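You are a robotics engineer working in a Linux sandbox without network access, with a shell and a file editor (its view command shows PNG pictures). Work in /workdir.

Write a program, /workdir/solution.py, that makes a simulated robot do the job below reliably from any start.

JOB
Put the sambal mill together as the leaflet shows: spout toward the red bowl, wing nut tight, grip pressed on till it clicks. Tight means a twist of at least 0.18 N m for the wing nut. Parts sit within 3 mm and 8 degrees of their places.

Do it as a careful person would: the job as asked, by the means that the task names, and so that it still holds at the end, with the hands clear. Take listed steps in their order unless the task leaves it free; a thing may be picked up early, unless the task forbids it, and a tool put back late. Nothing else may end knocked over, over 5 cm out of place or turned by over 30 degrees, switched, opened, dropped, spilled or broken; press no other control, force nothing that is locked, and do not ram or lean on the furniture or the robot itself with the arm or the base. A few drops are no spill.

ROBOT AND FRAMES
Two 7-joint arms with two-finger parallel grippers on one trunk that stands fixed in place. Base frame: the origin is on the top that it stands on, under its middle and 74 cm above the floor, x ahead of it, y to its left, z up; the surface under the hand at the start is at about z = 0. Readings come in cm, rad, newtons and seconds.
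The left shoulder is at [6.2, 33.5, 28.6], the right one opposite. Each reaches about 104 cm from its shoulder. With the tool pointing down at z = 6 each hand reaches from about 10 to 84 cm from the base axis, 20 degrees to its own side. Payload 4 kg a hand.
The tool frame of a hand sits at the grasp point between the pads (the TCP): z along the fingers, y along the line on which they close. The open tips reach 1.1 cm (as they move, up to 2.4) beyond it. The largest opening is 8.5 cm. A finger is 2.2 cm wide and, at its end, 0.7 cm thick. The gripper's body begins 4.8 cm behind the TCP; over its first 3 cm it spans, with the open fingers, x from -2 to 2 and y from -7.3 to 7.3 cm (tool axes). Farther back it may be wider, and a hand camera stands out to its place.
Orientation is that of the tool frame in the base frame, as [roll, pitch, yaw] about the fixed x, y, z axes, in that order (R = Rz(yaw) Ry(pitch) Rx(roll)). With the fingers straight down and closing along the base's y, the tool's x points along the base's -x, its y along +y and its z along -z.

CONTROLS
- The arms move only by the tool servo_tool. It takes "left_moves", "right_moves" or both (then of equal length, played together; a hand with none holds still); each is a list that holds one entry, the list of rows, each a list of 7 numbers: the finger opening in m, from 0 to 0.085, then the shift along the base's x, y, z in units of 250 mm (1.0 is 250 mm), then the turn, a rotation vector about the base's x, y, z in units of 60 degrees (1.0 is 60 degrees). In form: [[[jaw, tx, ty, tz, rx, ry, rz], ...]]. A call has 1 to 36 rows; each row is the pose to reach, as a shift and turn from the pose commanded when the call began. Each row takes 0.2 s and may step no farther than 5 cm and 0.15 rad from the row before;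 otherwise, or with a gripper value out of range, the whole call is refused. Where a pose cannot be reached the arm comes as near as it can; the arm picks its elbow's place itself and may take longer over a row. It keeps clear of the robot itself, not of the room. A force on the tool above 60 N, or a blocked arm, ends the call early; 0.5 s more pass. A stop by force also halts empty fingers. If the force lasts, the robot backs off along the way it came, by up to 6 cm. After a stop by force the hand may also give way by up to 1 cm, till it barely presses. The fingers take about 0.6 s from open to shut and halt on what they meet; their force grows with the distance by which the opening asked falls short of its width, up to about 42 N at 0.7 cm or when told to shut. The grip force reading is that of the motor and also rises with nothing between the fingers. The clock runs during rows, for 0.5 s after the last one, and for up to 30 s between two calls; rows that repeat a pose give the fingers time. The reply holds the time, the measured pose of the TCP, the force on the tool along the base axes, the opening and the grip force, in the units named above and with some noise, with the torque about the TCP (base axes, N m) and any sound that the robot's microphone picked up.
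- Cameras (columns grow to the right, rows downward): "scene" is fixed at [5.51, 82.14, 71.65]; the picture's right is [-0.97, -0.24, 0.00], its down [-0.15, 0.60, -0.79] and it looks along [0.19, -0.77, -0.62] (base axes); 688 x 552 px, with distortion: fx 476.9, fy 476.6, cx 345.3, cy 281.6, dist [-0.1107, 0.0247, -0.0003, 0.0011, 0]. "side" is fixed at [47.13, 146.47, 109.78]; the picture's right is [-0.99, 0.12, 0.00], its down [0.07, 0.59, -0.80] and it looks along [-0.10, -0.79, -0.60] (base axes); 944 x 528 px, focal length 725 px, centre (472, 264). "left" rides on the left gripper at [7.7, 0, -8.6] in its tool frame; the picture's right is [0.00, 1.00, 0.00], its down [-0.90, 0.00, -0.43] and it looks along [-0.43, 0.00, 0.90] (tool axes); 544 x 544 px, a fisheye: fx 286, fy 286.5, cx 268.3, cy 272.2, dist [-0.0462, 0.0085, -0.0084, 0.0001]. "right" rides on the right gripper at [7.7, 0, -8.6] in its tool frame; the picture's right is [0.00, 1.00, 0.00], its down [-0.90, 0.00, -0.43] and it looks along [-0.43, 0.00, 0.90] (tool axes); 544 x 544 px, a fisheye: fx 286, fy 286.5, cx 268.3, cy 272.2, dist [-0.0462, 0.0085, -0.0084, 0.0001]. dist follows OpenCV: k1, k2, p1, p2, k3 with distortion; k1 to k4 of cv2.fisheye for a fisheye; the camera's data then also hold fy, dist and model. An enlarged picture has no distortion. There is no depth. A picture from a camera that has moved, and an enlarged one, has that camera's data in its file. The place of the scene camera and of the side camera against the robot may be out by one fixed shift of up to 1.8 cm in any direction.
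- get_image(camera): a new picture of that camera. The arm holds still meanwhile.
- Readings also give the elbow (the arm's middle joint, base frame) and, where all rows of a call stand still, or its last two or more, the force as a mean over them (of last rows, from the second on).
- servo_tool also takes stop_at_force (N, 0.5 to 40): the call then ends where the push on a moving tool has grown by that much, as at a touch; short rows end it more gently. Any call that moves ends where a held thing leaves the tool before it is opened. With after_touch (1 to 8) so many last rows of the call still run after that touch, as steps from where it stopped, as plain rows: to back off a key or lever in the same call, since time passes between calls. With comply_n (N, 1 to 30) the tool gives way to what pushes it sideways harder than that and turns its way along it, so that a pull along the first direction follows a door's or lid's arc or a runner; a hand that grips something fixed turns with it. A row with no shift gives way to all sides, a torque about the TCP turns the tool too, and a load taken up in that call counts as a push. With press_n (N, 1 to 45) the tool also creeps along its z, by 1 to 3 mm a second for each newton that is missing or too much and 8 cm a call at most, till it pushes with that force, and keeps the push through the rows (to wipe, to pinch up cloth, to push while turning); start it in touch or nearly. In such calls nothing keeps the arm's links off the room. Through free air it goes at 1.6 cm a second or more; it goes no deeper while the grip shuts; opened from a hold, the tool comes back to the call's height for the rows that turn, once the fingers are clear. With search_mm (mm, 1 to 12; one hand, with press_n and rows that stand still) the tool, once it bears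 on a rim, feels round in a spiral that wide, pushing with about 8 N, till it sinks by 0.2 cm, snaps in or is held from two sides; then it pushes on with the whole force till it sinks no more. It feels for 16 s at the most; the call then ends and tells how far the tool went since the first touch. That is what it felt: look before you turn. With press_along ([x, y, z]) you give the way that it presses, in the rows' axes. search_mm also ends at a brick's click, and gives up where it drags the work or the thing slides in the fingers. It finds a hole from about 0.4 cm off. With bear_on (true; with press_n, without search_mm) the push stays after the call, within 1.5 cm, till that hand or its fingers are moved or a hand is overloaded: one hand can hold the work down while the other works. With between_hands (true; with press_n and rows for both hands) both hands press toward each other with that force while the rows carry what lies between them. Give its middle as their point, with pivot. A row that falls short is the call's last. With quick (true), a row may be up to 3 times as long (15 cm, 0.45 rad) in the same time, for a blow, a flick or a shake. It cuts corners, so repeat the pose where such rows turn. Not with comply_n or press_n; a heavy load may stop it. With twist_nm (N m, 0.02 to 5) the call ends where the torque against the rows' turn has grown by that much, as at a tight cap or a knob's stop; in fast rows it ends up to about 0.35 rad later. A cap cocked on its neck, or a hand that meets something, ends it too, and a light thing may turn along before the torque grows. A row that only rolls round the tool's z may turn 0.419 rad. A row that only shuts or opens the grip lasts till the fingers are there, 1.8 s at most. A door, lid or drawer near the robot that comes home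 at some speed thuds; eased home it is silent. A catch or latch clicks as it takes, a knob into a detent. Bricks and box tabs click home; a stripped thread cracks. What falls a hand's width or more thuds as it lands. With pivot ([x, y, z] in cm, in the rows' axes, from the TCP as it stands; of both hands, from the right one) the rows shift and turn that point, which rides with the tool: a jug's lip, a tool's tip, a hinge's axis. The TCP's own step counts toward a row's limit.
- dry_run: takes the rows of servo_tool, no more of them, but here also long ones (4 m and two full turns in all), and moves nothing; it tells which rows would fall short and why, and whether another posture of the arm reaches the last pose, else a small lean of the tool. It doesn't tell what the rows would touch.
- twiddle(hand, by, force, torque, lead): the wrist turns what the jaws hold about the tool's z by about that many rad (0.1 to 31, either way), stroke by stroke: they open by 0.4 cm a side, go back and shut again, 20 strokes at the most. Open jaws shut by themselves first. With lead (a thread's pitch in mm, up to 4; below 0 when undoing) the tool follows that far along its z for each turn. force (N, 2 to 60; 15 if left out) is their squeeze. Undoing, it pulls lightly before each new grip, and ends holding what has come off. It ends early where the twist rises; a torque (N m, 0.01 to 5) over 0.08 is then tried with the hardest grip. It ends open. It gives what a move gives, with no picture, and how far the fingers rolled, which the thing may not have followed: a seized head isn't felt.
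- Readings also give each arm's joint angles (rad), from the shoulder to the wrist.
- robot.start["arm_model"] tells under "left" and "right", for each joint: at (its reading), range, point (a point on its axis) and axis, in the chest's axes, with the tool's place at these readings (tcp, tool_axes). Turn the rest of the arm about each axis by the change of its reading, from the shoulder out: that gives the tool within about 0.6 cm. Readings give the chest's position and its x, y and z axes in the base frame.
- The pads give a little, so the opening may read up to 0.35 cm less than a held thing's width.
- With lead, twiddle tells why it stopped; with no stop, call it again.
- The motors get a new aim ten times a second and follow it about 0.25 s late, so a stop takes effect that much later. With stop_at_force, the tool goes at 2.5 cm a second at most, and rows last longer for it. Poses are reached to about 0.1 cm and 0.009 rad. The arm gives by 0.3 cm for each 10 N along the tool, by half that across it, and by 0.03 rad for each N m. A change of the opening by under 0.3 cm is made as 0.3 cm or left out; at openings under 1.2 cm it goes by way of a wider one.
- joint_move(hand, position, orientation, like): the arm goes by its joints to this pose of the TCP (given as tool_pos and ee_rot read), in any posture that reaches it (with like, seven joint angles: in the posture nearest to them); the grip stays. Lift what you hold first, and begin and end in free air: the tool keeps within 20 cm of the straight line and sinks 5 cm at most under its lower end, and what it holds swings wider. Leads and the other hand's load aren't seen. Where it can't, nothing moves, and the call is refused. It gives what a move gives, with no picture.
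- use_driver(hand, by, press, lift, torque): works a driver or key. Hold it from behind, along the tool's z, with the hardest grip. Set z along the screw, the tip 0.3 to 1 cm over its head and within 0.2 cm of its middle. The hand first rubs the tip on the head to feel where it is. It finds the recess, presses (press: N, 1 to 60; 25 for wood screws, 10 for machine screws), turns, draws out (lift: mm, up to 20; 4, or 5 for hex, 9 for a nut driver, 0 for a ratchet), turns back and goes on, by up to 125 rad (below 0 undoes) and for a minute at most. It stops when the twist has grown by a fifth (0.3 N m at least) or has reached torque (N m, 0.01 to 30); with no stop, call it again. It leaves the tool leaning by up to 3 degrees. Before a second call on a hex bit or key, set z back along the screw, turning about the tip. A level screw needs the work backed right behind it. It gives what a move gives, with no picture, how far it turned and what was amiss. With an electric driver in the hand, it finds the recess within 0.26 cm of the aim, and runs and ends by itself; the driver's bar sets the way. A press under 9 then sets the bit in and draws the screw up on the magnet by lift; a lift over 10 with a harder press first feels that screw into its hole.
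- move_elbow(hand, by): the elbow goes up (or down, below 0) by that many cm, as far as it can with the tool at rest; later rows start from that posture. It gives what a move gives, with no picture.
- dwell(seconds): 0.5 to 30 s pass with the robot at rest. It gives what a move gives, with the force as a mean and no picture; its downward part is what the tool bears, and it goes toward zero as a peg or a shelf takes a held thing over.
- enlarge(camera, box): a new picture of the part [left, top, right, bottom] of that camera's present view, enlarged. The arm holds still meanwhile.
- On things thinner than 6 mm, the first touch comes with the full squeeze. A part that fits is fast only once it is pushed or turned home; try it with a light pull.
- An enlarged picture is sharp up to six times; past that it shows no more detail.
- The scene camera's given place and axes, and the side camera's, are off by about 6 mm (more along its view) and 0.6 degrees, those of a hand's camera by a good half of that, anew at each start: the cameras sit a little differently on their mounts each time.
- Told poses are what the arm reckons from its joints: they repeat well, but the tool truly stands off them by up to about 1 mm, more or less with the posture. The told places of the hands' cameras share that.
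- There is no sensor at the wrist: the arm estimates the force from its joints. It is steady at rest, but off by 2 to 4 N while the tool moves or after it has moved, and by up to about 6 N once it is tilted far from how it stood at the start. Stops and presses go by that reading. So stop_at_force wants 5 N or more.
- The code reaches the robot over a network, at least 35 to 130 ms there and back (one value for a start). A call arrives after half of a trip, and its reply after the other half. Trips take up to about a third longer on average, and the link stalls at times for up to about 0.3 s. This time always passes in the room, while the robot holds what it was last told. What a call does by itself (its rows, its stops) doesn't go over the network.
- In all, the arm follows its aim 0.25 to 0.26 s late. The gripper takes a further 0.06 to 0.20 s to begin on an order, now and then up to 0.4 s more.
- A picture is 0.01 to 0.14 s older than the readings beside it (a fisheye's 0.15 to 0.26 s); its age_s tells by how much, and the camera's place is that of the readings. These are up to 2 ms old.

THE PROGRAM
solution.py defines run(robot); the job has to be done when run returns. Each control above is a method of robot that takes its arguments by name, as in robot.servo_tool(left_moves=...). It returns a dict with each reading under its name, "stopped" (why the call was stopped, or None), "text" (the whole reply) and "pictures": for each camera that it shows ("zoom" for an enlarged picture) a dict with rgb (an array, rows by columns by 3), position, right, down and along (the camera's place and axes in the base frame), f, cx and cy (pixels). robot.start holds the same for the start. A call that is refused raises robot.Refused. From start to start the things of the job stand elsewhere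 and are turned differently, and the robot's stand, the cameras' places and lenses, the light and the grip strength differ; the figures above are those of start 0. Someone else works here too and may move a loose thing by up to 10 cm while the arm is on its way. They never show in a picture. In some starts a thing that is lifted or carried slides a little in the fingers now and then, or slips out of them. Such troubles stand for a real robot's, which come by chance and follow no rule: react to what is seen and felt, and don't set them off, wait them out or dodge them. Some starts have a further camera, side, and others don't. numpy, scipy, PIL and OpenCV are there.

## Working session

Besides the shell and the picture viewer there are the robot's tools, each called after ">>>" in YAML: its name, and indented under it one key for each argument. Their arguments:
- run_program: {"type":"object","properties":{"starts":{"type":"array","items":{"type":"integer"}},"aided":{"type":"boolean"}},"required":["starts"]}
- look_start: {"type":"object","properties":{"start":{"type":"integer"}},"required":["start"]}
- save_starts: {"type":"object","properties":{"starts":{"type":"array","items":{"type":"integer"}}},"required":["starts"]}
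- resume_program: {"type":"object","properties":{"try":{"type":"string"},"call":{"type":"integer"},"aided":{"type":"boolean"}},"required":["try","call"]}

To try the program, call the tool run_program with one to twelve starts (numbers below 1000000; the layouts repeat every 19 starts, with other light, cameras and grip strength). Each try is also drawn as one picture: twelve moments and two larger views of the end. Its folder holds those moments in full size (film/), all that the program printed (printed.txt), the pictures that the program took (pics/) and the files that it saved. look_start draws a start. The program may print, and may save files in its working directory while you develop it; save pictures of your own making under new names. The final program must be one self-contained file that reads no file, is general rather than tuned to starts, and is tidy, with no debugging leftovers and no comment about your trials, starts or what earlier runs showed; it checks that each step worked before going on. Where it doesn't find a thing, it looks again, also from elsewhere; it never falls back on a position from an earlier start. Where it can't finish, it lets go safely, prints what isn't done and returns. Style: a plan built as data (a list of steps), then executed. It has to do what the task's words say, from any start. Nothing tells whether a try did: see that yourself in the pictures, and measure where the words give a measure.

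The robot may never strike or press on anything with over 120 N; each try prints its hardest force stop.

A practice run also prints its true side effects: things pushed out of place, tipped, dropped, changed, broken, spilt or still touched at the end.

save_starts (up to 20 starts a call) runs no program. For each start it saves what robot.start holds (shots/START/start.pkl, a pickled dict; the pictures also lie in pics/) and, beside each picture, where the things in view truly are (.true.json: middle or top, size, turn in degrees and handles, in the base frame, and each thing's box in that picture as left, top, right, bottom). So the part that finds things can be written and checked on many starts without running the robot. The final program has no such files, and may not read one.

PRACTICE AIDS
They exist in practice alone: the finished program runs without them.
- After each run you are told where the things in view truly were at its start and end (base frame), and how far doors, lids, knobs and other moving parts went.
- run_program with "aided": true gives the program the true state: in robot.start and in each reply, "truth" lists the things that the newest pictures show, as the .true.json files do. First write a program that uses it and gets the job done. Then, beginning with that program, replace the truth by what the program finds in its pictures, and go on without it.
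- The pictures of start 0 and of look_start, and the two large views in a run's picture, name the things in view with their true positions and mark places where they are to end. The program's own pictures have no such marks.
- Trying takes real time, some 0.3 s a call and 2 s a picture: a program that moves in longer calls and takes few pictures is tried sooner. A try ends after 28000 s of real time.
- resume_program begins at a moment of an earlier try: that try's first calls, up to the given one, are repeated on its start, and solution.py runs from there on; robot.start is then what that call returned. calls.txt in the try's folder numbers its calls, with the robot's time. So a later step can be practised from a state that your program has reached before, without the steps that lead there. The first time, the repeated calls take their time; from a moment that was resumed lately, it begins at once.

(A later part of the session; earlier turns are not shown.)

```bash
cd /workdir && cat src/00_head.py src/10_geom.py src/20_arm.py src/30_shapes.py
```

```text
"""Assemble the sambal mill as its leaflet shows.

The hand cameras find the mill and its parts by fitting edge models. Each part
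is then picked up, measured in the fingers, lined up with the spindle (or the
crank pin), lowered until it is seated, and checked. The job is the list PLAN
near the end of this file. Lengths are in cm, angles in rad, poses are 4x4.
"""
import itertools
import re
from dataclasses import dataclass, field

import cv2
import numpy as np
from scipy import ndimage
from scipy.sparse import csgraph
from scipy.spatial.transform import Rotation

DEG = np.pi / 180
UP = np.array([0.0, 0.0, 1.0])
AROUND = np.arange(24) * 15 * DEG


class Trouble(Exception):
    """A step did not work out; it may be tried again."""


class NoWay(Trouble):
    """An arm cannot get to where it should."""


# ---------------------------------------------------------------- geometry

def frame(at=(0, 0, 0), yaw=0.0, pitch=0.0, roll=0.0):
    pose = np.eye(4)
    pose[:3, :3] = Rotation.from_euler("xyz", [roll, pitch, yaw]).as_matrix()
    pose[:3, 3] = at
    return pose


def inverse(pose):
    return np.linalg.inv(pose)


def shifted(pose, by):
    pose = pose.copy()
    pose[..., :3, 3] += by
    return pose


def nudged(pose, step):
    """The pose shifted by step[:3] and turned in place by step[3:], in its parent's axes."""
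    pose = shifted(pose, step[:3])
    pose[:3, :3] = Rotation.from_rotvec(step[3:]).as_matrix() @ pose[:3, :3]
    return pose


def difference(start, goal):
    """The step that nudges start onto goal."""
    turn = Rotation.from_matrix(goal[:3, :3] @ start[:3, :3].T).as_rotvec()
    return np.r_[goal[:3, 3] - start[:3, 3], turn]


def apply(pose, points):
    if np.ndim(points) == 1:
        return pose[..., :3, :3] @ points + pose[..., :3, 3]
    return np.asarray(points, float) @ np.swapaxes(pose[..., :3, :3], -1, -2) + pose[..., None, :3, 3]


def unit(v):
    return v / np.maximum(np.linalg.norm(v, axis=-1, keepdims=True), 1e-9)


def wrap(angle, period=2 * np.pi):
    return (angle + period / 2) % period - period / 2


def yaw_of(pose):
    return np.arctan2(pose[1, 0], pose[0, 0])


def tilt_of(pose):
    return np.arccos(np.clip(pose[2, 2], -1, 1))


def pointing_down(at, yaw, lean=0.0):
    """A tool pose with the camera side toward yaw and the wrist leaning to that side by lean."""
    return frame(at, yaw, lean) @ frame(roll=np.pi)


def along(a, b, count):
    return np.linspace(np.asarray(a, float), np.asarray(b, float), count)


def balls(centres, radius):
    centres = np.asarray(centres, float).reshape(-1, 3)
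    return np.c_[centres, np.full(len(centres), radius)]


def carry(pose, balls):
    return np.c_[apply(pose, balls[:, :3]), balls[:, 3]]


def grid(xs, ys, zs):
    return list(itertools.product(xs, ys, zs))


# ---------------------------------------------------------------- obstacles
# An obstacle is a function that gives the signed distance of points from it.

def _outside(gaps):
    return np.linalg.norm(np.maximum(gaps, 0), axis=-1) + np.minimum(gaps.max(axis=-1), 0)


def box(pose, low, high):
    middle, half = (np.add(high, low) / 2, np.subtract(high, low) / 2)
    return lambda p: _outside(np.abs((p - pose[:3, 3]) @ pose[:3, :3] - middle) - half)


def drum(pose, radius, bottom, top, bore=-np.inf):
    def distance(p):
        p = (p - pose[:3, 3]) @ pose[:3, :3]
        out = np.hypot(p[..., 0], p[..., 1])
        return _outside(np.stack([np.maximum(out - radius, bore - out),
                                  np.abs(p[..., 2] - (top + bottom) / 2) - (top - bottom) / 2], -1))
    return distance


def rod_distance(p, a, b):
    t = np.clip(np.sum((p - a) * (b - a), -1, keepdims=True)
                / np.maximum(np.sum((b - a) ** 2, -1, keepdims=True), 1e-9), 0, 1)
    return np.linalg.norm(p - a - t * (b - a), axis=-1)


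def rod(a, b, radius):
    return lambda p: rod_distance(p, np.asarray(a, float), np.asarray(b, float)) - radius


def wall(point, normal):
    return lambda p: (p - point) @ normal


def padded(obstacle, margin):
    return lambda p: obstacle(p) - margin


TRUNK = [drum(frame(), 5.3, 0, 4.8), drum(frame(), 3.8, 0, 9),
         box(frame(), (-11, -2.9, 7.8), (6.4, 2.9, 10.5)),
         rod((0, 0, 10), (-16, 0, 71), 2.2), rod((-16, 0, 71), (-11, 0, 85), 8)]
TRUNK_BALLS = np.vstack([balls([(0, 0, 1), (0, 0, 3.5)], 5.4), balls(along((-9, 0, 9), (4.5, 0, 9), 5), 3.4),
                         balls(along((0, 0, 10), (-16, 0, 71), 18), 2.6)])


# ---------------------------------------------------------------- arm and gripper shape

OPEN = 8.5


def fingertip(opening):
    """How far the fingertips reach beyond the TCP."""
    return np.sqrt(5.75 ** 2 - (opening / 2 - 0.57) ** 2) - 3.3


def finger_balls(opening):
    """Balls (x, y, z, radius) in the tool frame that fill both fingers and their links."""
    half, tip = opening / 2, fingertip(opening)
    shut = 0.8 * (1 - opening / OPEN)
    knuckle = (3.06 + 3.15 * np.cos(shut) + 0.61 * np.sin(shut),
               -8.35 + 3.15 * np.sin(shut) - 0.61 * np.cos(shut))
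    side = [balls(grid((-0.75, 0, 0.75), [half + 0.35], tip - np.linspace(0.35, 3.4, 6)), 0.37),
            balls(grid((-0.3, 0.3), [half + 0.85], tip - np.array([0.9, 1.9, 2.9])), 0.5)]
    for x in (-1, 1):
        side += [balls(along((1.25 * x, 1.32, -7.75), (0.9 * x, half + 0.75, tip - 4.4), 6), 0.7),
                 balls(along((0.7 * x, half + 2.5, tip - 4.9), (0.7 * x, *knuckle), 5), 0.75)]
    side = np.vstack(side)
    return np.vstack([side, side * (1, -1, 1, 1)])


BODY_BALLS = np.vstack([
    balls(grid([0], (-1.2, 1.2), [-6.2]), 1.5), balls(grid([0], (-2.6, 0, 2.6), [-8.3]), 1.7),
    balls([(2.8 * np.cos(a), 2.8 * np.sin(a), -10.3) for a in np.arange(8) * np.pi / 4], 1.1),
    balls(along((0, 0, -12.7), (0, 0, -23), 5), 3.95), balls([(0, 0, -26.5)], 4.6),
    balls(grid([-4.85], (-1.1, 0, 1.1), (-8.4, -10, -11.6)), 0.7),
    balls([(8.3, 0, -9.8)], 2.15), balls([(5.3, 0, -11.4)], 0.9),
    balls(grid([6.3], (-3, 0, 3), [-14.8]), 2.1)])


def hand_balls(opening, margin=0.5):
    return np.vstack([finger_balls(opening), BODY_BALLS + (0, 0, 0, margin)])


def _about(axis, angle):
    """Rotation matrices about y (1) or z (2)."""
    i, j = ((2, 0), (0, 1))[axis - 1]
    m = np.zeros(angle.shape + (3, 3))
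    m[..., axis, axis] = 1
    m[..., i, i] = m[..., j, j] = np.cos(angle)
    m[..., j, i] = np.sin(angle)
    m[..., i, j] = -np.sin(angle)
    return m


def _zyz(m):
    return np.stack([np.arctan2(m[..., 1, 2], m[..., 0, 2]), np.arccos(np.clip(m[..., 2, 2], -1, 1)),
                     np.arctan2(m[..., 2, 1], -m[..., 2, 0])], -1)


class Arm:
    """The arm as ball joint, hinge and ball joint; sizes come from the robot's own model."""

    def __init__(self, start, side):
        model = start["arm_model"][side]
        chest = frame(start["chest position"])
        chest[:3, :3] = np.array(start["chest axes"]).T
        points, axes = apply(chest, model["point"]), np.array(model["axis"]) @ chest[:3, :3].T
        links = unit(np.array([UP, points[3] - points[1], points[5] - points[3], points[6] - points[5]]))
        self.signs = np.ones(7)
        self.signs[::2] = np.sign(np.sum(links * axes[::2], axis=1))
        self.shoulder = np.r_[points[0, :2], points[1, 2]]
        self.upper, self.fore = np.linalg.norm(points[[3, 5]] - points[[1, 3]], axis=1)
        self.hand = np.linalg.norm(apply(chest, model["tcp"]) - points[5])
        self.limits = np.array(model["range"])
        self.column = drum(frame(self.shoulder), 5.0, -self.shoulder[2], 6)

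    def joints(self, tool, swivel=0.0):
        """Joint angles for tool poses, the elbow swivelled away from its highest place."""
        reach = tool[..., :3, 3] - self.hand * tool[..., :3, 2] - self.shoulder
        line = unit(reach)
        span = np.clip(np.linalg.norm(reach, axis=-1, keepdims=True),
                       self.upper - self.fore + 0.1, self.upper + self.fore - 1e-3)
        out = (self.upper ** 2 + span ** 2 - self.fore ** 2) / (2 * span)
        high = unit(UP - line[..., 2:] * line)
        aside = np.cos(swivel) * high + np.sin(swivel) * np.cross(line, high)
        elbow = out * line + np.sqrt(self.upper ** 2 - out ** 2) * aside
        upper, fore = unit(elbow), unit(span * line - elbow)
        hinge = unit(np.cross(upper, fore))
        first = _zyz(np.stack([np.cross(hinge, upper), hinge, upper], -1))
        first = np.where(np.abs(first[..., 2:]) > np.pi / 2, wrap(first * (1, -1, 1) + (np.pi, 0, np.pi)), first)
        last = _zyz(np.stack([np.cross(hinge, fore), hinge, fore], -2) @ tool[..., :3, :3] * (-1, -1, 1))
        bend = np.arccos(np.clip(np.sum(upper * fore, -1, keepdims=True), -1, 1))
        return np.concatenate([first, bend, last], -1) * self.signs

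    def posture(self, joints):
        """Elbow, wrist and tool pose for joint angles."""
        angles = joints * self.signs
        turn, at, places = np.eye(3), self.shoulder, []
        for k, length in enumerate((self.upper, self.fore, self.hand)):
            turn = turn @ _about(2, angles[..., 2 * k]) @ _about(1, angles[..., 2 * k + 1])
            at = at + length * turn[..., 2]
            places.append(at)
        tool = np.zeros(joints.shape[:-1] + (4, 4))
        tool[..., :3, :3] = turn @ _about(2, angles[..., 6] + np.pi)
        tool[..., :3, 3], tool[..., 3, 3] = at, 1
        return places[0], places[1], tool

    def slack(self, joints):
        """The least distance of a joint from its stops."""
        room = np.minimum(joints - self.limits[:, 0], self.limits[:, 1] - joints)
        room[..., 3::2] = np.minimum(room[..., 3::2], np.abs(joints[..., 3::2]) - 0.3)
        return room.min(axis=-1)

    def balls(self, joints, opening):
        """Balls in the base frame that cover the arm and its hand."""
        elbow, wrist, tool = self.posture(joints)
        return np.vstack([balls(along(self.shoulder * (1, 1, 0), self.shoulder, 7), 5.0),
                          balls(along(self.shoulder, elbow, 9), 6.0), balls(along(elbow, wrist, 8), 5.5),
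                          carry(tool, hand_balls(opening, 0.1))])

    def obstacles(self, joints):
        elbow, wrist, tool = self.posture(joints)
        return [self.column, rod(self.shoulder, elbow, 7), rod(elbow, wrist, 6.5),
                rod(wrist, tool[:3, 3], 5), rod(apply(tool, (2, 0, -14)), apply(tool, (2, 0, -6)), 9.5)]

    def clearance(self, joints, carried, obstacles):
        """The least gap between the arm, with the balls that ride on its tool, and the obstacles."""
        elbow, wrist, tool = self.posture(joints)
        riding = apply(tool, carried[:, :3])
        share = np.linspace(0, 1, 6)[:, None]
        links = np.concatenate([self.shoulder + (0.4 + 0.6 * share) * (elbow - self.shoulder)[..., None, :],
                                elbow[..., None, :] + share * (wrist - elbow)[..., None, :]], -2)
        centres = np.concatenate([riding, links], -2)
        radii = np.r_[carried[:, 3], np.full(6, 8.0), np.linspace(8.5, 6.5, 6)]
        gaps = [(obstacle(centres) - radii).min(axis=-1) for obstacle in obstacles]
        own = np.minimum(self.column(riding), rod_distance(riding, self.shoulder, elbow[..., None, :]) - 5.5)
        return np.min(gaps + [(own - carried[:, 3]).min(axis=-1) - 1.0], axis=0)


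# ---------------------------------------------------------------- edge models
# Edges are arrays of short segments, each a pair of points.

def strokes(corners, step):
    points = [along(a, b, 2 + int(np.linalg.norm(b - a) / step)) for a, b in zip(corners, corners[1:])]
    return np.vstack([np.stack([line[:-1], line[1:]], 1) for line in points])


def ring(radius, z, sides, step):
    count = sides or max(32, int(2 * np.pi * radius / step))
    angles = (np.arange(count + 1) + 0.5) * 2 * np.pi / count
    radius = radius / np.cos(np.pi / count)
    corners = np.c_[radius * np.cos(angles), radius * np.sin(angles), np.full(count + 1, z)]
    return strokes(corners, step) if sides else np.stack([corners[:-1], corners[1:]], 1)


class Solid:
    """A body made from a closed flat outline; a hole counts as a little wider, a body as narrower."""
    CELL = 0.02

    def __init__(self, outline, at=None):
        self.outline = np.array(outline, float)
        self.place = frame() if at is None else at
        self.home = inverse(self.place)
        self.corner = self.outline.min(axis=0) - 4 * self.CELL
        cells = np.round((self.outline - self.corner) / self.CELL).astype(np.int32)
        filled = cv2.fillPoly(np.zeros(cells.max(axis=0)[::-1] + 5, np.uint8), [cells], 1)
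        self.filled = np.array([change(filled, np.ones((5, 5), np.uint8)) for change in (cv2.erode, cv2.dilate)], bool)

    def covers(self, across, up, hole):
        column, row = (np.clip((value - low) / self.CELL + 0.5, 0, size - 1).astype(int)
                       for value, low, size in zip((across, up), self.corner, self.filled.shape[::-1]))
        return self.filled[int(hole), row, column]


class Turned(Solid):
    """A (radius, height) outline swept round z: smoothly, or as a polygon with a flat toward x.

    The corners listed in soft are rounded, and notch is half the width of an opening toward x.
    """

    def __init__(self, outline, sides=0, at=None, soft=(), notch=0.0):
        super().__init__([(radius or -0.1, z) for radius, z in outline], at)
        self.sides, self.soft, self.notch = sides, soft, notch

    def in_notch(self, p):
        return (p[..., 0] > 0) & (np.abs(p[..., 1]) < self.notch)

    def holds(self, points, hole=False):
        p = apply(self.home, points)
        radius = np.hypot(p[..., 0], p[..., 1])
        if self.sides:
            radius = radius * np.cos(wrap(np.arctan2(p[..., 1], p[..., 0]), 2 * np.pi / self.sides))
        return self.covers(radius, p[..., 2], hole) & ~self.in_notch(p)

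    def edges(self, eye, step):
        """The creases, and the outline as seen from the eye."""
        x, y, z = apply(self.home, eye)
        found = []
        for k, (r0, z0) in enumerate(self.outline):
            (r_, z_), (r1, z1) = self.outline[k - 1], self.outline[(k + 1) % len(self.outline)]
            if r0 > 0:
                line = ring(r0, z0, self.sides, step)
                out = line.mean(axis=1)[:, :2] @ (x, y) / r0 - r0
                facing = ((z0 - z_) * out - (r0 - r_) * (z - z0)) * ((z1 - z0) * out - (r1 - r0) * (z - z0))
                found.append(line[facing < 0] if k in self.soft else line)
            if min(r0, r1) <= 0 or z0 == z1:
                continue
            if self.sides:
                angles = (np.arange(self.sides) + 0.5) * 2 * np.pi / self.sides
                r0, r1 = np.array([r0, r1]) / np.cos(np.pi / self.sides)
            else:
                lean = (r0 + (r1 - r0) / (z1 - z0) * (z - z0)) / max(np.hypot(x, y), 1e-6)
                angles = np.arctan2(y, x) + np.arccos(lean) * np.array([-1, 1]) if abs(lean) < 1 else ()
            found += [strokes(np.array([(r0 * np.cos(a), r0 * np.sin(a), z0),
                                        (r1 * np.cos(a), r1 * np.sin(a), z1)]), step) for a in angles]
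        found = np.vstack(found)
        return apply(self.place, found[~self.in_notch(found.mean(axis=1))])


class Slab(Solid):
    """An (x, z) outline that reaches from y = near to y = far."""

    def __init__(self, outline, near, far, at=None):
        super().__init__(outline, at)
        self.near, self.far = near, far

    def holds(self, points, hole=False):
        p = apply(self.home, points)
        between = np.abs(2 * p[..., 1] - self.near - self.far) < abs(self.far - self.near) - 4 * self.CELL
        return between & self.covers(p[..., 0], p[..., 2], hole)

    def edges(self, eye, step):
        faces = np.array([np.insert(self.outline, 1, y, axis=1) for y in (self.near, self.far)])
        lines = [np.vstack([face, face[:1]]) for face in faces] + list(faces.swapaxes(0, 1))
        return apply(self.place, np.vstack([strokes(line, step) for line in lines]))


def tube(inner, outer, bottom, top, **options):
    return Turned([(inner, bottom), (outer, bottom), (outer, top), (inner, top)], **options)


def block(low, high):
    (x0, y0, z0), (x1, y1, z1) = low, high
    return Slab([(x0, z0), (x1, z0), (x1, z1), (x0, z1)], y0, y1)


@dataclass
class Shape:
    solids: list
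    holes: list = field(default_factory=list)     # solids cut out of the others
    plain: list = field(default_factory=list)     # solids that hide edges but show none

    def edge_points(self, eye, step):
        """Points on the edges and the edges' directions there."""
        found = np.vstack([solid.edges(eye, step) for solid in self.solids + self.holes])
        return found.mean(axis=1), unit(found[:, 1] - found[:, 0])

    def hides(self, points, eye):
        steps = np.r_[np.arange(0.04, 0.6, 0.06), np.arange(0.6, 6, 0.13), np.arange(6, 22, 0.3)]
        path = points[:, None] + unit(eye - points)[:, None] * steps[:, None]
        inside = np.any([solid.holds(path) for solid in self.solids + self.plain], axis=0)
        for hole in self.holes:
            inside &= ~hole.holds(path, True)
        return inside.any(axis=1)
```

```bash
cd /workdir && cat src/40_parts.py src/60_hand.py src/70_routes.py
```

```text
# ---------------------------------------------------------------- the mill and its parts
# Each thing's frame lies on its axis, at its underside. The mill's y points at the bowl.

# Colours are ranges of log red/green and of log blue/green, less those of the table; so shadows hardly matter.
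GREY, YELLOW, BROWN = ((-0.2, 0.1), (0.04, 0.3)), ((0, 0.6), (-1.5, -0.15)), ((0.16, 1), (-0.5, 0.1))
GREEN, BLUE = ((-2, -0.2), (-1, 0.12)), ((-2, -0.2), (0.2, 2))
RED, PURPLE = ((0.45, 3), (-1, 0.25)), ((0.25, 2), (0.3, 2))
SPECK = ((-0.2, 0.16), (-0.15, 0.3), (0.035, 9))     # no colour, but fine detail


@dataclass(eq=False)
class Thing:
    name: str
    colour: tuple
    shape: Shape
    bulk: list               # drums (x, radius, bottom, top, perhaps a bore) that enclose it
    period: float = 0.0      # the turn about z after which it is the same; 0 if it is round
    box: tuple = None        # the corners of a box that belongs to its bulk
    falls: tuple = ()        # (pitch, roll) in degrees of the ways that it may lie other than upright
    level: float = 0.7       # the height at which its colour shows best

    def obstacles(self, pose):
        return ([drum(pose @ frame((x, 0, 0)), *size) for x, *size in self.bulk]
                + ([box(pose, *self.box)] if self.box else []))

    def points(self):
        return np.vstack([solid.edges(99 * UP, 1.0)[:, 0] for solid in self.shape.solids + self.shape.plain])

    def foot(self, pose):
        """The point under its middle, level with its lowest point."""
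        points = apply(pose, self.points())
        return np.r_[(points.min(axis=0) + points.max(axis=0))[:2] / 2, points[:, 2].min()]

    def resting(self, pitch=0, roll=0):
        """Its pose on the table, tipped by so many degrees, with its middle over the origin."""
        pose = frame(pitch=pitch * DEG, roll=roll * DEG)
        return shifted(pose, -self.foot(pose))

    def balls(self):
        return np.array([(x, 0, (bottom + top) / 2, np.hypot(radius, (top - bottom) / 2))
                         for x, radius, bottom, top, *_ in self.bulk])

    def outline(self):
        """Points round the thing."""
        corners = grid(*zip(*self.box)) if self.box else []
        return np.array(corners + [(x + radius * np.cos(a), radius * np.sin(a), z) for x, radius, *heights in self.bulk
                                   for z in heights[:2] for a in np.arange(8) * np.pi / 4])

    def turns(self, step=15 * DEG):
        """The turns about z that leave it as it is."""
        return np.arange(0, 2 * np.pi - 1e-6, self.period or step)


@dataclass(eq=False, kw_only=True)
class Part(Thing):
    holds: list
    spare_holds: list = ()   # good only for moving it to a better place
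    pinches: list = ()       # (point, closing direction, width) by which to take it when it has fallen over


@dataclass
class Hold:
    tool: np.ndarray         # in the part's frame
    width: float
    cost: float


def holds(at, width, yaws, lean=0, back=0.0, aside=0.0, cost=0.0):
    """Holds that touch the point at with the pads' point back from the tips and aside from the middle."""
    return [Hold(pointing_down(at, yaw * DEG, lean * DEG) @ frame((-aside, 0, back - fingertip(width))), width, cost)
            for yaw in yaws]


def leaning(at, width, yaws, leans=(18, -18, 32, -32, -46, -58), cost=0.3):
    """Holds that lean either way, with the lower corner of the fingertips just beside the point at."""
    return [hold for lean in leans for yaw in yaws
            for hold in holds(apply(frame(at, yaw * DEG), (0.25 / np.tan(lean * DEG), 0, 0)), width, [yaw], lean,
                              aside=1.1 * np.sign(lean), cost=cost + abs(lean) / 50)]


def level_holds(part, place):
    """Holds that close level on a fallen part, above the table and clear of the rest of it."""
    found = []
    for at, across, width in part.pinches:
        (x, y, z), across = apply(place, at), place[:3, :3] @ across
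        if abs(across[2]) < 0.35:
            where = ((x, y, max(z - 0.8, 0.15)), width * np.hypot(*across[:2]),
                     np.arctan2(across[1], across[0]) / DEG + np.array([90, 270]))
            found += holds(*where, cost=0.5) + leaning(*where, np.outer((18, 32, 46, 58, 68), (1, -1)).flat)

    def clear(hold):
        fingers = carry(hold.tool, hand_balls(hold.width))
        return all(np.all(obstacle(fingers[:, :3]) > fingers[:, 3] - 0.4) for obstacle in part.obstacles(place))

    return [Hold(inverse(place) @ hold.tool, hold.width, hold.cost) for hold in found if clear(hold)]


def on_wall(some, at, slope, yaws):
    """Holds moved from the origin to a sloping wall at the point at, and to other places round the part's axis."""
    return [Hold(frame(yaw=yaw * DEG) @ frame(at, roll=-slope * DEG) @ hold.tool, hold.width, hold.cost)
            for hold in some for yaw in yaws]


def by_faces(radius, thickness, yaws, leans=()):
    """Holds that close along the axis of a part that lies on its side, with the fingertips so far from that axis."""
    some = holds(ORIGIN, thickness, [0, 180], cost=0.5) + leaning(ORIGIN, thickness, [0, 180], leans)
    return on_wall(some, (0, radius, thickness / 2), 90, yaws)


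ORIGIN = (0, 0, 0)
ALL_ROUND = range(0, 360, 15)
ACROSS = np.array([0.0, 1.0, 0.0])
DIAMETERS = [frame(yaw=yaw)[:3, 1] for yaw in AROUND[:12:3]]
SIXTH = 60 * DEG
SPINDLE_TOP = 20.85
CRANK_PIN = np.array([10.0, 0, 0])
HEX_TURN = frame(yaw=np.pi / 2)

MILL = Thing(
    "mill base", GREEN,
    Shape([block((-5.9, -6.37, 0), (5.9, 6.37, 0.9)), tube(0, 3.4, 4.9, 5.5),
           Turned([(0, 5.5), (0.955, 5.5), (0.955, 7.9), (0.83, 8.1), (0, 8.1)], 6, HEX_TURN),
           Turned([(0, 8.1), (0.4, 8.1), (0.4, 20.62), (0.24, SPINDLE_TOP), (0, SPINDLE_TOP)], soft=(2,))]
          + [tube(0, 0.48, 0.9, 1.36, sides=6, at=frame(at, np.pi / 2)) for at in grid((-4.7, 4.7), (-5.32, 5.32), [0])],
          plain=[Turned([(0, 0.9), (3.3, 0.9), (1.9, 2.2), (1.9, 4.9), (0, 4.9)])]),
    [(0, 3.4, 0, 5.5), (0, 1.1, 0, 8.1), (0, 0.4, 0, SPINDLE_TOP)], np.pi, ((-5.9, -6.4, 0), (5.9, 6.4, 1.4)))

PAN = Part(
    "spouted pan", GREY,
    Shape([Turned([(0, 0), (5.26, 0), (5.51, 2.38), (5.26, 2.38), (5.0, 0.36), (0, 0.36)], notch=1.5),
           block((5.0, -1.33, 0), (9.2, 1.33, 0.34))]
          + [Slab([(5.2, 0), (9.2, 0), (9.2, 1.0), (5.2, 2.3)], 1.33 * y, 1.6 * y) for y in (-1, 1)],
          holes=[tube(0, 1.0, 0, 0.36, sides=6)], plain=[block((-1.5, -1.5, 0), (5.1, 1.5, 0.36))]),
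    [(0, 5.5, 0, 2.4, 4.9), (0, 5.3, 0, 0.4), (7.6, 2.3, 0, 2.0)], 2 * np.pi,
    holds=on_wall(holds(ORIGIN, 0.4, [0, 180]) + leaning(ORIGIN, 0.4, [0, 180], (18, -18), 0),
                  (0, 5.2, 0.6), 6, range(-30, 211, 15))
    + holds((8.4, 0, 0.15), 3.2, [0], 10, aside=1.1, cost=0.8) + holds((8.2, 0, 0.15), 3.2, [0], 25, aside=1.1, cost=1),
    spare_holds=on_wall(leaning(ORIGIN, 0.4, [0, 180], (-32, -46)), (0, 5.2, 0.6), 6, range(-30, 211, 30))
    + leaning((7.6, 0, 0.15), 3.2, [0, 180]))

LOWER_BURR = Part(
    "lower burr", GREY,
    Shape([Turned([(0, 0), (2.8, 0), (2.8, 3.0), (1.18, 3.0), (1.18, 2.7), (0, 2.7)])],
          holes=[tube(0, 1.0, 0, 2.3, sides=6), tube(0, 0.45, 2.3, 2.7)]),
    [(0, 2.8, 0, 3.0)], falls=[(90, 0), (180, 0)],
    holds=holds((0, 0, 1.9), 5.5, ALL_ROUND, 39, back=1.0) + holds((0, 0, 1.9), 5.5, ALL_ROUND, -39, back=1.0, cost=0.5),
    spare_holds=holds((0, 0, 0.6), 5.5, ALL_ROUND) + leaning((0, 0, 0.6), 5.5, ALL_ROUND[::2])
    + holds((0, 0, 1.9), 5.5, ALL_ROUND, cost=1.0) + by_faces(1.3, 3.0, ALL_ROUND),
    pinches=[((0, 0, 1.5), across, 5.5) for across in DIAMETERS])

SPACER = Part(
    "brass spacer", YELLOW, Shape([tube(0.45, 1.1, 0, 0.6)]), [(0, 1.1, 0, 0.6)], falls=[(90, 0)],
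    holds=holds((0, 0, 0.3), 2.15, ALL_ROUND, 39, back=0.5, aside=0.5) + leaning((0, 0, -0.2), 2.15, ALL_ROUND, (39, -39))
    + leaning((0, 0, 0.06), 2.15, ALL_ROUND, (39, -39), 1.0),
    spare_holds=holds((0, 0, 0.12), 2.15, ALL_ROUND) + leaning((0, 0, 0.1), 2.15, ALL_ROUND[::2]),
    pinches=[((0, 0, 0.3), ACROSS, 2.15)])

UPPER_BURR = Part(
    "upper burr", GREY,
    Shape([Turned([(0, 0), (2.8, 0), (2.8, 1.6), (2.255, 1.6), (2.255, 2.4), (1.25, 2.4), (1.25, 7.8), (0, 7.8)]),
           tube(0, 0.805, 7.8, 9.4, sides=6)], holes=[tube(0, 0.45, 0, 9.4)]),
    [(0, 2.8, 0, 2.4), (0, 1.25, 2.4, 6), (0, 1.25, 6, 9.4)], SIXTH, falls=[(104, 0)],
    holds=holds((0, 0, 5.6), 2.5, ALL_ROUND) + leaning((0, 0, 4.8), 2.5, ALL_ROUND, (32, -32, -50, -70)),
    spare_holds=by_faces(1.5, 2.4, ALL_ROUND), pinches=[((0, 0, 4.6), ACROSS, 2.5), ((0, 0, 0.8), ACROSS, 5.6)])

HOPPER = Part(
    "hopper", GREY,
    Shape([Turned([(2.35, 0), (2.71, 0), (2.71, 2.0), (4.82, 5.3), (4.82, 5.8), (4.51, 5.8), (4.51, 5.3), (2.35, 2.1)])]),
    [(0, 2.75, 0, 2.3), (0, 3.3, 2.3, 3.1), (0, 3.9, 3.1, 4.0), (0, 4.82, 4.0, 5.8)], falls=[(68, 0), (180, 0)], level=4.5,
    holds=on_wall(holds(ORIGIN, 0.7, [0, 180]), (0, 3.6, 3.8), 30, ALL_ROUND),
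    pinches=[((0, 0, 1.0), across, 5.4) for across in DIAMETERS])

CRANK = Part(
    "crank", GREEN,
    Shape([tube(0, 1.54, 0, 1.6), block((1.0, -0.7, 0), (9.5, 0.7, 1.0)), tube(0, 1.18, 0, 1.0, at=frame(CRANK_PIN)),
           Turned([(0, 1.0), (0.4, 1.0), (0.4, 2.82), (0.29, 3.0), (0, 3.0)], at=frame(CRANK_PIN), soft=(2,))],
          holes=[tube(0, 0.842, 0, 1.6, sides=6)]),
    [(0, 1.55, 0, 1.6), *[(x, 0.95, 0, 1.0) for x in np.arange(2, 9, 1.3)], (10, 1.2, 0, 1.0), (10, 0.4, 0, 3.0)],
    2 * np.pi, falls=[(0, 90), (0, -90)],
    holds=holds((3.1, 0, 0.15), 1.6, [0, 180]) + leaning((3.4, 0, 0.15), 1.6, [0, 180], (18, -18, 32, -32)),
    spare_holds=leaning((4.8, 0, 0.15), 1.6, [0, 180]) + leaning((0, 0, 0.15), 2.9, [-30, 30, 150, 210], cost=1.0)
    + leaning((10, 0, 1.15), 0.8, ALL_ROUND[::2], cost=1.5),
    pinches=[((x, 0, 0.5), UP, 1.0) for x in (3.2, 4.8, 7.2)])

WASHER = Part(
    "nylon washer", SPECK, Shape([tube(0.45, 1.46, 0, 0.9)]), [(0, 1.46, 0, 0.9)], falls=[(90, 0)],
    holds=holds((0, 0, 0.15), 2.9, ALL_ROUND), spare_holds=leaning((0, 0, 0.15), 2.9, ALL_ROUND[::2]),
    pinches=[((0, 0, 0.45), ACROSS, 2.9)])

WING = [(0.8, 0.17), (1.6, 0.4), (2.02, 1.77), (1.85, 2.08), (1.18, 2.08), (0.78, 1.4)]
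NUT = Part(
    "wing nut", SPECK,
    Shape([tube(0.43, 0.9, 0, 1.4)] + [Slab(WING, -0.17, 0.17, frame(yaw=yaw)) for yaw in (0, np.pi)]),
    [(0, 0.9, 0, 1.4), (-1.4, 0.65, 0, 2.1), (1.4, 0.65, 0, 2.1)], np.pi, falls=[(18, 90), (-18, 90)],
    holds=holds((0, 0, 0.3), 1.8, [0, 180]),
    spare_holds=leaning((0, 0, 0.15), 1.8, [0, 180, -20, 20, 160, 200]) + leaning((0, 0, 0.6), 4.0, [90, 270], cost=0.8)
    + by_faces(0.45, 1.4, [0, 180], (18, -18, 32, -32)))

GRIP = Part(
    "crank grip", BROWN,
    Shape([Turned([(0, 0), (1.18, 0), (1.19, 2.0), (1.5, 4.54), (1.26, 5.55), (1.0, 5.8), (0, 5.8)], soft=(2, 3, 4, 5))]),
    [(0, 1.2, 0, 2.8), (0, 1.5, 2.8, 5.8)], falls=[(86, 0)],
    holds=holds((0, 0, 2.9), 3.0, ALL_ROUND) + leaning((0, 0, 3.2), 3.0, ALL_ROUND, (18, -18, 32, -32)),
    spare_holds=leaning((0, 0, 3.2), 3.0, ALL_ROUND, (-46, -58, -70)),
    pinches=[((0, 0, 4.0), ACROSS, 3.0), ((0, 0, 1.2), ACROSS, 2.4), ((0, 0, 2.9), UP, 5.8)])

PARTS = [PAN, LOWER_BURR, SPACER, UPPER_BURR, HOPPER, CRANK, WASHER, NUT, GRIP]

BOWL = Thing(
    "red bowl", RED,
    Shape([Turned([(0, 0), (2.6, 0), (4.0, 1.8), (4.55, 4.1), (4.2, 4.1), (3.7, 1.9), (2.4, 0.4), (0, 0.4)], soft=(2, 5, 6))]),
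    [(0, 3.5, 0, 1), (0, 4.2, 1, 2), (0, 4.6, 2, 4.1)], level=2.5)

PEGS = [(-2.8, 0, 1.6), (2.8, 0, 1.6)]      # where the spacer and the washer wait on the board
PEG_BOARD = Thing("peg board", BLUE, Shape([block((-5.5, -2.5, 0), (5.5, 2.5, 0.7))]),
                  [(x, 0.7, 0, z) for x, _, z in PEGS], np.pi, ((-5.5, -2.5, 0), (5.5, 2.5, 0.7)))

TUB = Shape([block((-9.8, -6.8, 7.7), (9.8, 6.8, 8))], plain=[block((-9.5, -6.5, 0), (9.5, 6.5, 7))])
TUBS = [Thing(name, colour, TUB, [], np.pi, ((-10.3, -7.3, 0), (10.3, 7.3, 8)), level=8.0)
        for name, colour in (("chilli tub", RED), ("shallot tub", PURPLE))]

LEAFLET = Thing("leaflet", GREY, Shape([Slab([(0, 0.1), (14.9, 26.4), (14.95, 26.4)], -21, 21)]), [], 2 * np.pi,
                ((6, -21.5, 0), (26, 21.5, 11)))


# ---------------------------------------------------------------- moving a hand

class Hand:
    """One arm with its gripper and camera."""

    def __init__(self, robot, side, readings):
        self.robot, self.side, self.readings = robot, side, readings
        self.arm = Arm(robot.start, side)
        self.lens = Lens(robot.start["pictures"][side])
        self.jaw = OPEN
        self.aim = self.pose[:3, 3]
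        self.stopped = None
        self.sounds = []
        self.other = None
        self.part = None          # what the fingers hold
        self.held = None          # its pose in the tool frame
        self.span = 0.0           # its width between the fingers
        self.doubtful = False     # whether it has to be put down and taken afresh

    def read(self, name):
        return np.array(self.readings[f"{self.side}_{name}"], float)

    @property
    def pose(self):
        roll, pitch, yaw = self.read("ee_rot")
        return frame(self.read("tool_pos"), yaw, pitch, roll)

    @property
    def joints(self):
        return self.read("joint angles")

    @property
    def width(self):
        return float(self.read("width"))

    @property
    def carried(self):
        """The balls that ride on the tool."""
        load = [carry(self.held, self.part.balls())] if self.part else []
        return np.vstack([hand_balls(self.width)] + load)

    @property
    def load(self):
        """The pose of the held part."""
        return self.pose @ self.held

    @property
    def gripping(self):
        return self.part is not None and max(self.span - 0.5, 0.08) < self.width < self.span + 0.5

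    def check_grip(self):
        if not self.gripping:
            raise Trouble(f"the {self.part.name} is not properly in the fingers")

    def call(self, control, **arguments):
        try:
            reply = getattr(self.robot, control)(**arguments)
        except self.robot.Refused as refusal:
            raise Trouble(f"the {self.side} arm refused: {refusal}") from None
        self.readings.update(reply)
        self.stopped = reply["stopped"]
        self.sounds += re.findall(r"heard: (.*)", reply["text"])
        return reply

    def play(self, steps, **options):
        """Run rows, each a shift (cm) and a turn (rad) from where the call begins."""
        rows = [[self.jaw / 100, *map(float, np.r_[step[:3] / 25, step[3:] / (60 * DEG)])] for step in steps]
        self.call("servo_tool", **{f"{self.side}_moves": [rows]}, **options)
        self.note_aim(None if "press_n" in options else self.aim + steps[-1][:3])

    def note_aim(self, aim):
        """Keep track of the commanded place; after a stop or a press it is where the tool stands."""
        here = self.pose[:3, 3]
        self.aim = here if aim is None or self.stopped or np.linalg.norm(aim - here) > 0.25 else aim

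    def shift(self, step, pace=3.0, **options):
        """Go straight by a shift and turn, at pace cm a row; tell whether the whole way was gone."""
        step = np.r_[step, np.zeros(6 - len(step))]
        count = int(np.ceil(max(np.linalg.norm(step[:3]) / pace, np.linalg.norm(step[3:]) / 0.12, 1)))
        for done in range(0, count, 36):
            self.play(np.arange(1, min(36, count - done) + 1)[:, None] * step / count, **options)
            if self.stopped:
                return False
        return True

    def go(self, goal, pace=3.0, **options):
        """Go straight to a pose, and make up once for a miss."""
        for _ in range(2):
            step = np.r_[goal[:3, 3] - self.aim, difference(self.pose, goal)[3:]]
            arrived = self.shift(step, pace, **options)
            miss = np.linalg.norm(goal[:3, 3] - self.pose[:3, 3])
            if miss < 0.14 or not arrived:
                break
            self.aim = self.pose[:3, 3]
        if miss > 0.4 or not arrived:
            raise Trouble(f"the {self.side} hand did not get to its place ({self.stopped or 'it fell short'})")

    def set_jaw(self, opening):
        self.jaw = float(np.clip(opening, 0, OPEN))
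        self.play(np.zeros((2, 6)))

    def swing(self, joints):
        """Go by the joints to a posture."""
        tool = self.arm.posture(joints)[2]
        self.call("joint_move", hand=self.side, position=[float(v) for v in tool[:3, 3]],
                  orientation=[float(v) for v in Rotation.from_matrix(tool[:3, :3]).as_euler("xyz")],
                  like=[float(v) for v in joints])
        self.note_aim(tool[:3, 3])

    def look(self, points=None):
        """The camera's whole view, or an enlarged one round the given points."""
        if points is None:
            picture = self.robot.get_image(camera=self.side)["pictures"][self.side]
        else:
            camera = self.pose @ MOUNT @ self.lens.fix
            pixels = to_pixels(self.lens.data, apply(inverse(camera), points))
            size = np.array(self.lens.size)
            half = np.clip(np.ptp(pixels, axis=0).max() / 2 + 4, size.min() / 12, size.min() / 2)
            middle = np.clip((pixels.min(axis=0) + pixels.max(axis=0)) / 2, half, size - half)
            window = [int(v) for v in np.r_[middle - half, middle + half]]
            picture = self.robot.enlarge(camera=self.side, box=window)["pictures"]["zoom"]
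        return self.view(picture)

    def view(self, picture):
        return View(picture, self.lens, self.width, [self.blockers])

    @property
    def blockers(self):
        """The parts of the robot, other than this gripper, that may stand before its camera."""
        return np.vstack([self.other.arm.balls(self.other.joints, self.other.width),
                          self.arm.balls(self.joints, self.width)[:16], TRUNK_BALLS])


# ---------------------------------------------------------------- routes through free air

JOINT_WEIGHTS = np.array([1, 1.5, 1, 1, 0.5, 0.5, 0.25])
DICE = np.random.default_rng(0)


def leg_is_free(arm, start, goal, carried, obstacles):
    """Whether a straight joint move keeps its distance, and stays as near the direct line as the robot demands."""
    joints = along(start, goal, 3 + int(np.abs((goal - start) * (1, 1, 1, 1, 0.6, 0.6, 0.3)).max() / 0.03))
    path = arm.posture(joints)[2][:, :3, 3]
    if rod_distance(path, path[0], path[-1]).max() > 17 or path[:, 2].min() < path[[0, -1], 2].min() - 4:
        return False
    room = arm.clearance(joints, carried, obstacles)
    near_ends = np.min([room[k] + 0.3 * np.linalg.norm(path - path[k], axis=1) for k in (0, -1)], axis=0)
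    return np.all(room > np.maximum(min(2.8, room[0], room[-1]), np.minimum(near_ends, 0.8)) - 0.3)


def find_route(arm, start, goal, carried, obstacles, extra=0, refused=()):
    """Postures to pass through, the goal last, with straight joint moves between them; none if there is no way.

    So many extra postures are drawn at random, and the refused moves are left out.
    """
    stops = [start, goal]
    for joints in (start, goal):
        tool = arm.posture(joints)[2]
        outward = unit((tool[:3, 3] - arm.shoulder) * (1, 1, 0))
        stops += [arm.joints(shifted(tool, out * outward + rise * UP))
                  for rise in (0, 7, 15, 25, 35) for out in (0, 9, -10, -20)]
    for share in (0, 0.25, 0.5, 0.75, 1):
        between = start + share * (goal - start)
        for lift, bend in ((0.1, 1.3), (0.1, 1.7), (0.4, 1.0), (0.4, 1.5), (-0.15, 1.6), (-0.35, 1.7), (-0.2, 2.1)):
            stops.append(np.array([between[0], lift, 0, bend, 0, min(np.pi - lift - bend, 1.9), between[6]]))
    drawn = np.array(stops)[DICE.integers(len(stops), size=extra)] + DICE.normal(0, 0.15, (extra, 7)) / JOINT_WEIGHTS
    stops = np.vstack([stops, drawn])
    room, tools = arm.clearance(stops, carried, obstacles), arm.posture(stops)[2]
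    upright = tools[:, 2, 2] < max(tools[:2, 2, 2].max(), -0.5) + 0.1
    usable = (np.arange(len(stops)) < 2) | (room > 1.5) & (arm.slack(stops) > 0.03) & upright
    stops = stops[usable]
    cost = 0.3 + np.linalg.norm((stops[:, None] - stops) * JOINT_WEIGHTS, axis=-1) ** (2 if extra else 1)
    for move in refused:
        cost[np.ix_(*(np.abs(stops - end).max(axis=1) < 0.05 for end in move))] = np.inf
    checked = set()
    while len(checked) < 200 + 2 * extra:
        lengths, previous = csgraph.dijkstra(cost, indices=0, return_predecessors=True)
        if not np.isfinite(lengths[1]):
            break
        path = [1]
        while path[0] != 0:
            path.insert(0, previous[path[0]])
        for a, b in zip(path, path[1:]):
            if (a, b) not in checked:
                checked.add((a, b))
                if not leg_is_free(arm, stops[a], stops[b], carried, obstacles):
                    cost[a, b] = np.inf
                    break
        else:
            return [*stops[path[1:-1]], goal]
    return []


def rate_moves(arm, tools, carried, close, others):
    """Judge straight moves, each a row of tool poses: give the first joints and a merit, above 0 if it can be done.

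    The hand may come close to some obstacles; it should keep away from the others.
    """
    best, merit = np.zeros((len(tools), 7)), np.zeros(len(tools))
    if np.all((tools[..., 2, :3] @ carried[:, :3].T + tools[..., 2, 3:] - carried[:, 3]).min(axis=(1, 2)) < 0):
        return best, merit
    for swivel in (0, 0.3, -0.3, 0.65, -0.65):
        joints = arm.joints(tools, swivel)
        miss = np.linalg.norm(arm.posture(joints)[2][..., :3, 3] - tools[..., :3, 3], axis=-1).max(axis=1)
        jump = np.abs(np.diff(joints, axis=1, prepend=joints[:, :1])).max(axis=(1, 2))
        slack = arm.slack(joints).min(axis=1)
        worth = np.flatnonzero((miss < 0.05) & (jump < 1.0) & (slack > 0.07) & (merit < 2.6 - abs(swivel)))
        if not len(worth):
            continue
        touch, room = (arm.clearance(joints[worth], carried, group).min(axis=1) for group in (close, others))
        score = 1 + np.minimum(room / 2.5, 1) + np.minimum(slack[worth] / 0.35, 1) - abs(swivel)
        better = (touch > 0.05) & (room > 0.3) & (score > merit[worth])
        best[worth[better]], merit[worth[better]] = joints[worth[better], 0], score[better]
    return best, merit


def viewpoints(target, azimuths, elevations, distances, aims=(0, 15, -15)):
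    """Tool poses from which the camera looks at the target, off its axis by one of the aims."""
    poses = []
    for azimuth, elevation, distance, aim in itertools.product(azimuths, elevations, distances, aims):
        tool = pointing_down((0, 0, 0), azimuth, (64.5 - elevation + aim) * DEG)
        eye = target + distance * frame(yaw=azimuth, pitch=-elevation * DEG)[:3, 0]
        poses.append(shifted(tool, eye - (tool @ MOUNT)[:3, 3]))
    return np.array(poses)
```

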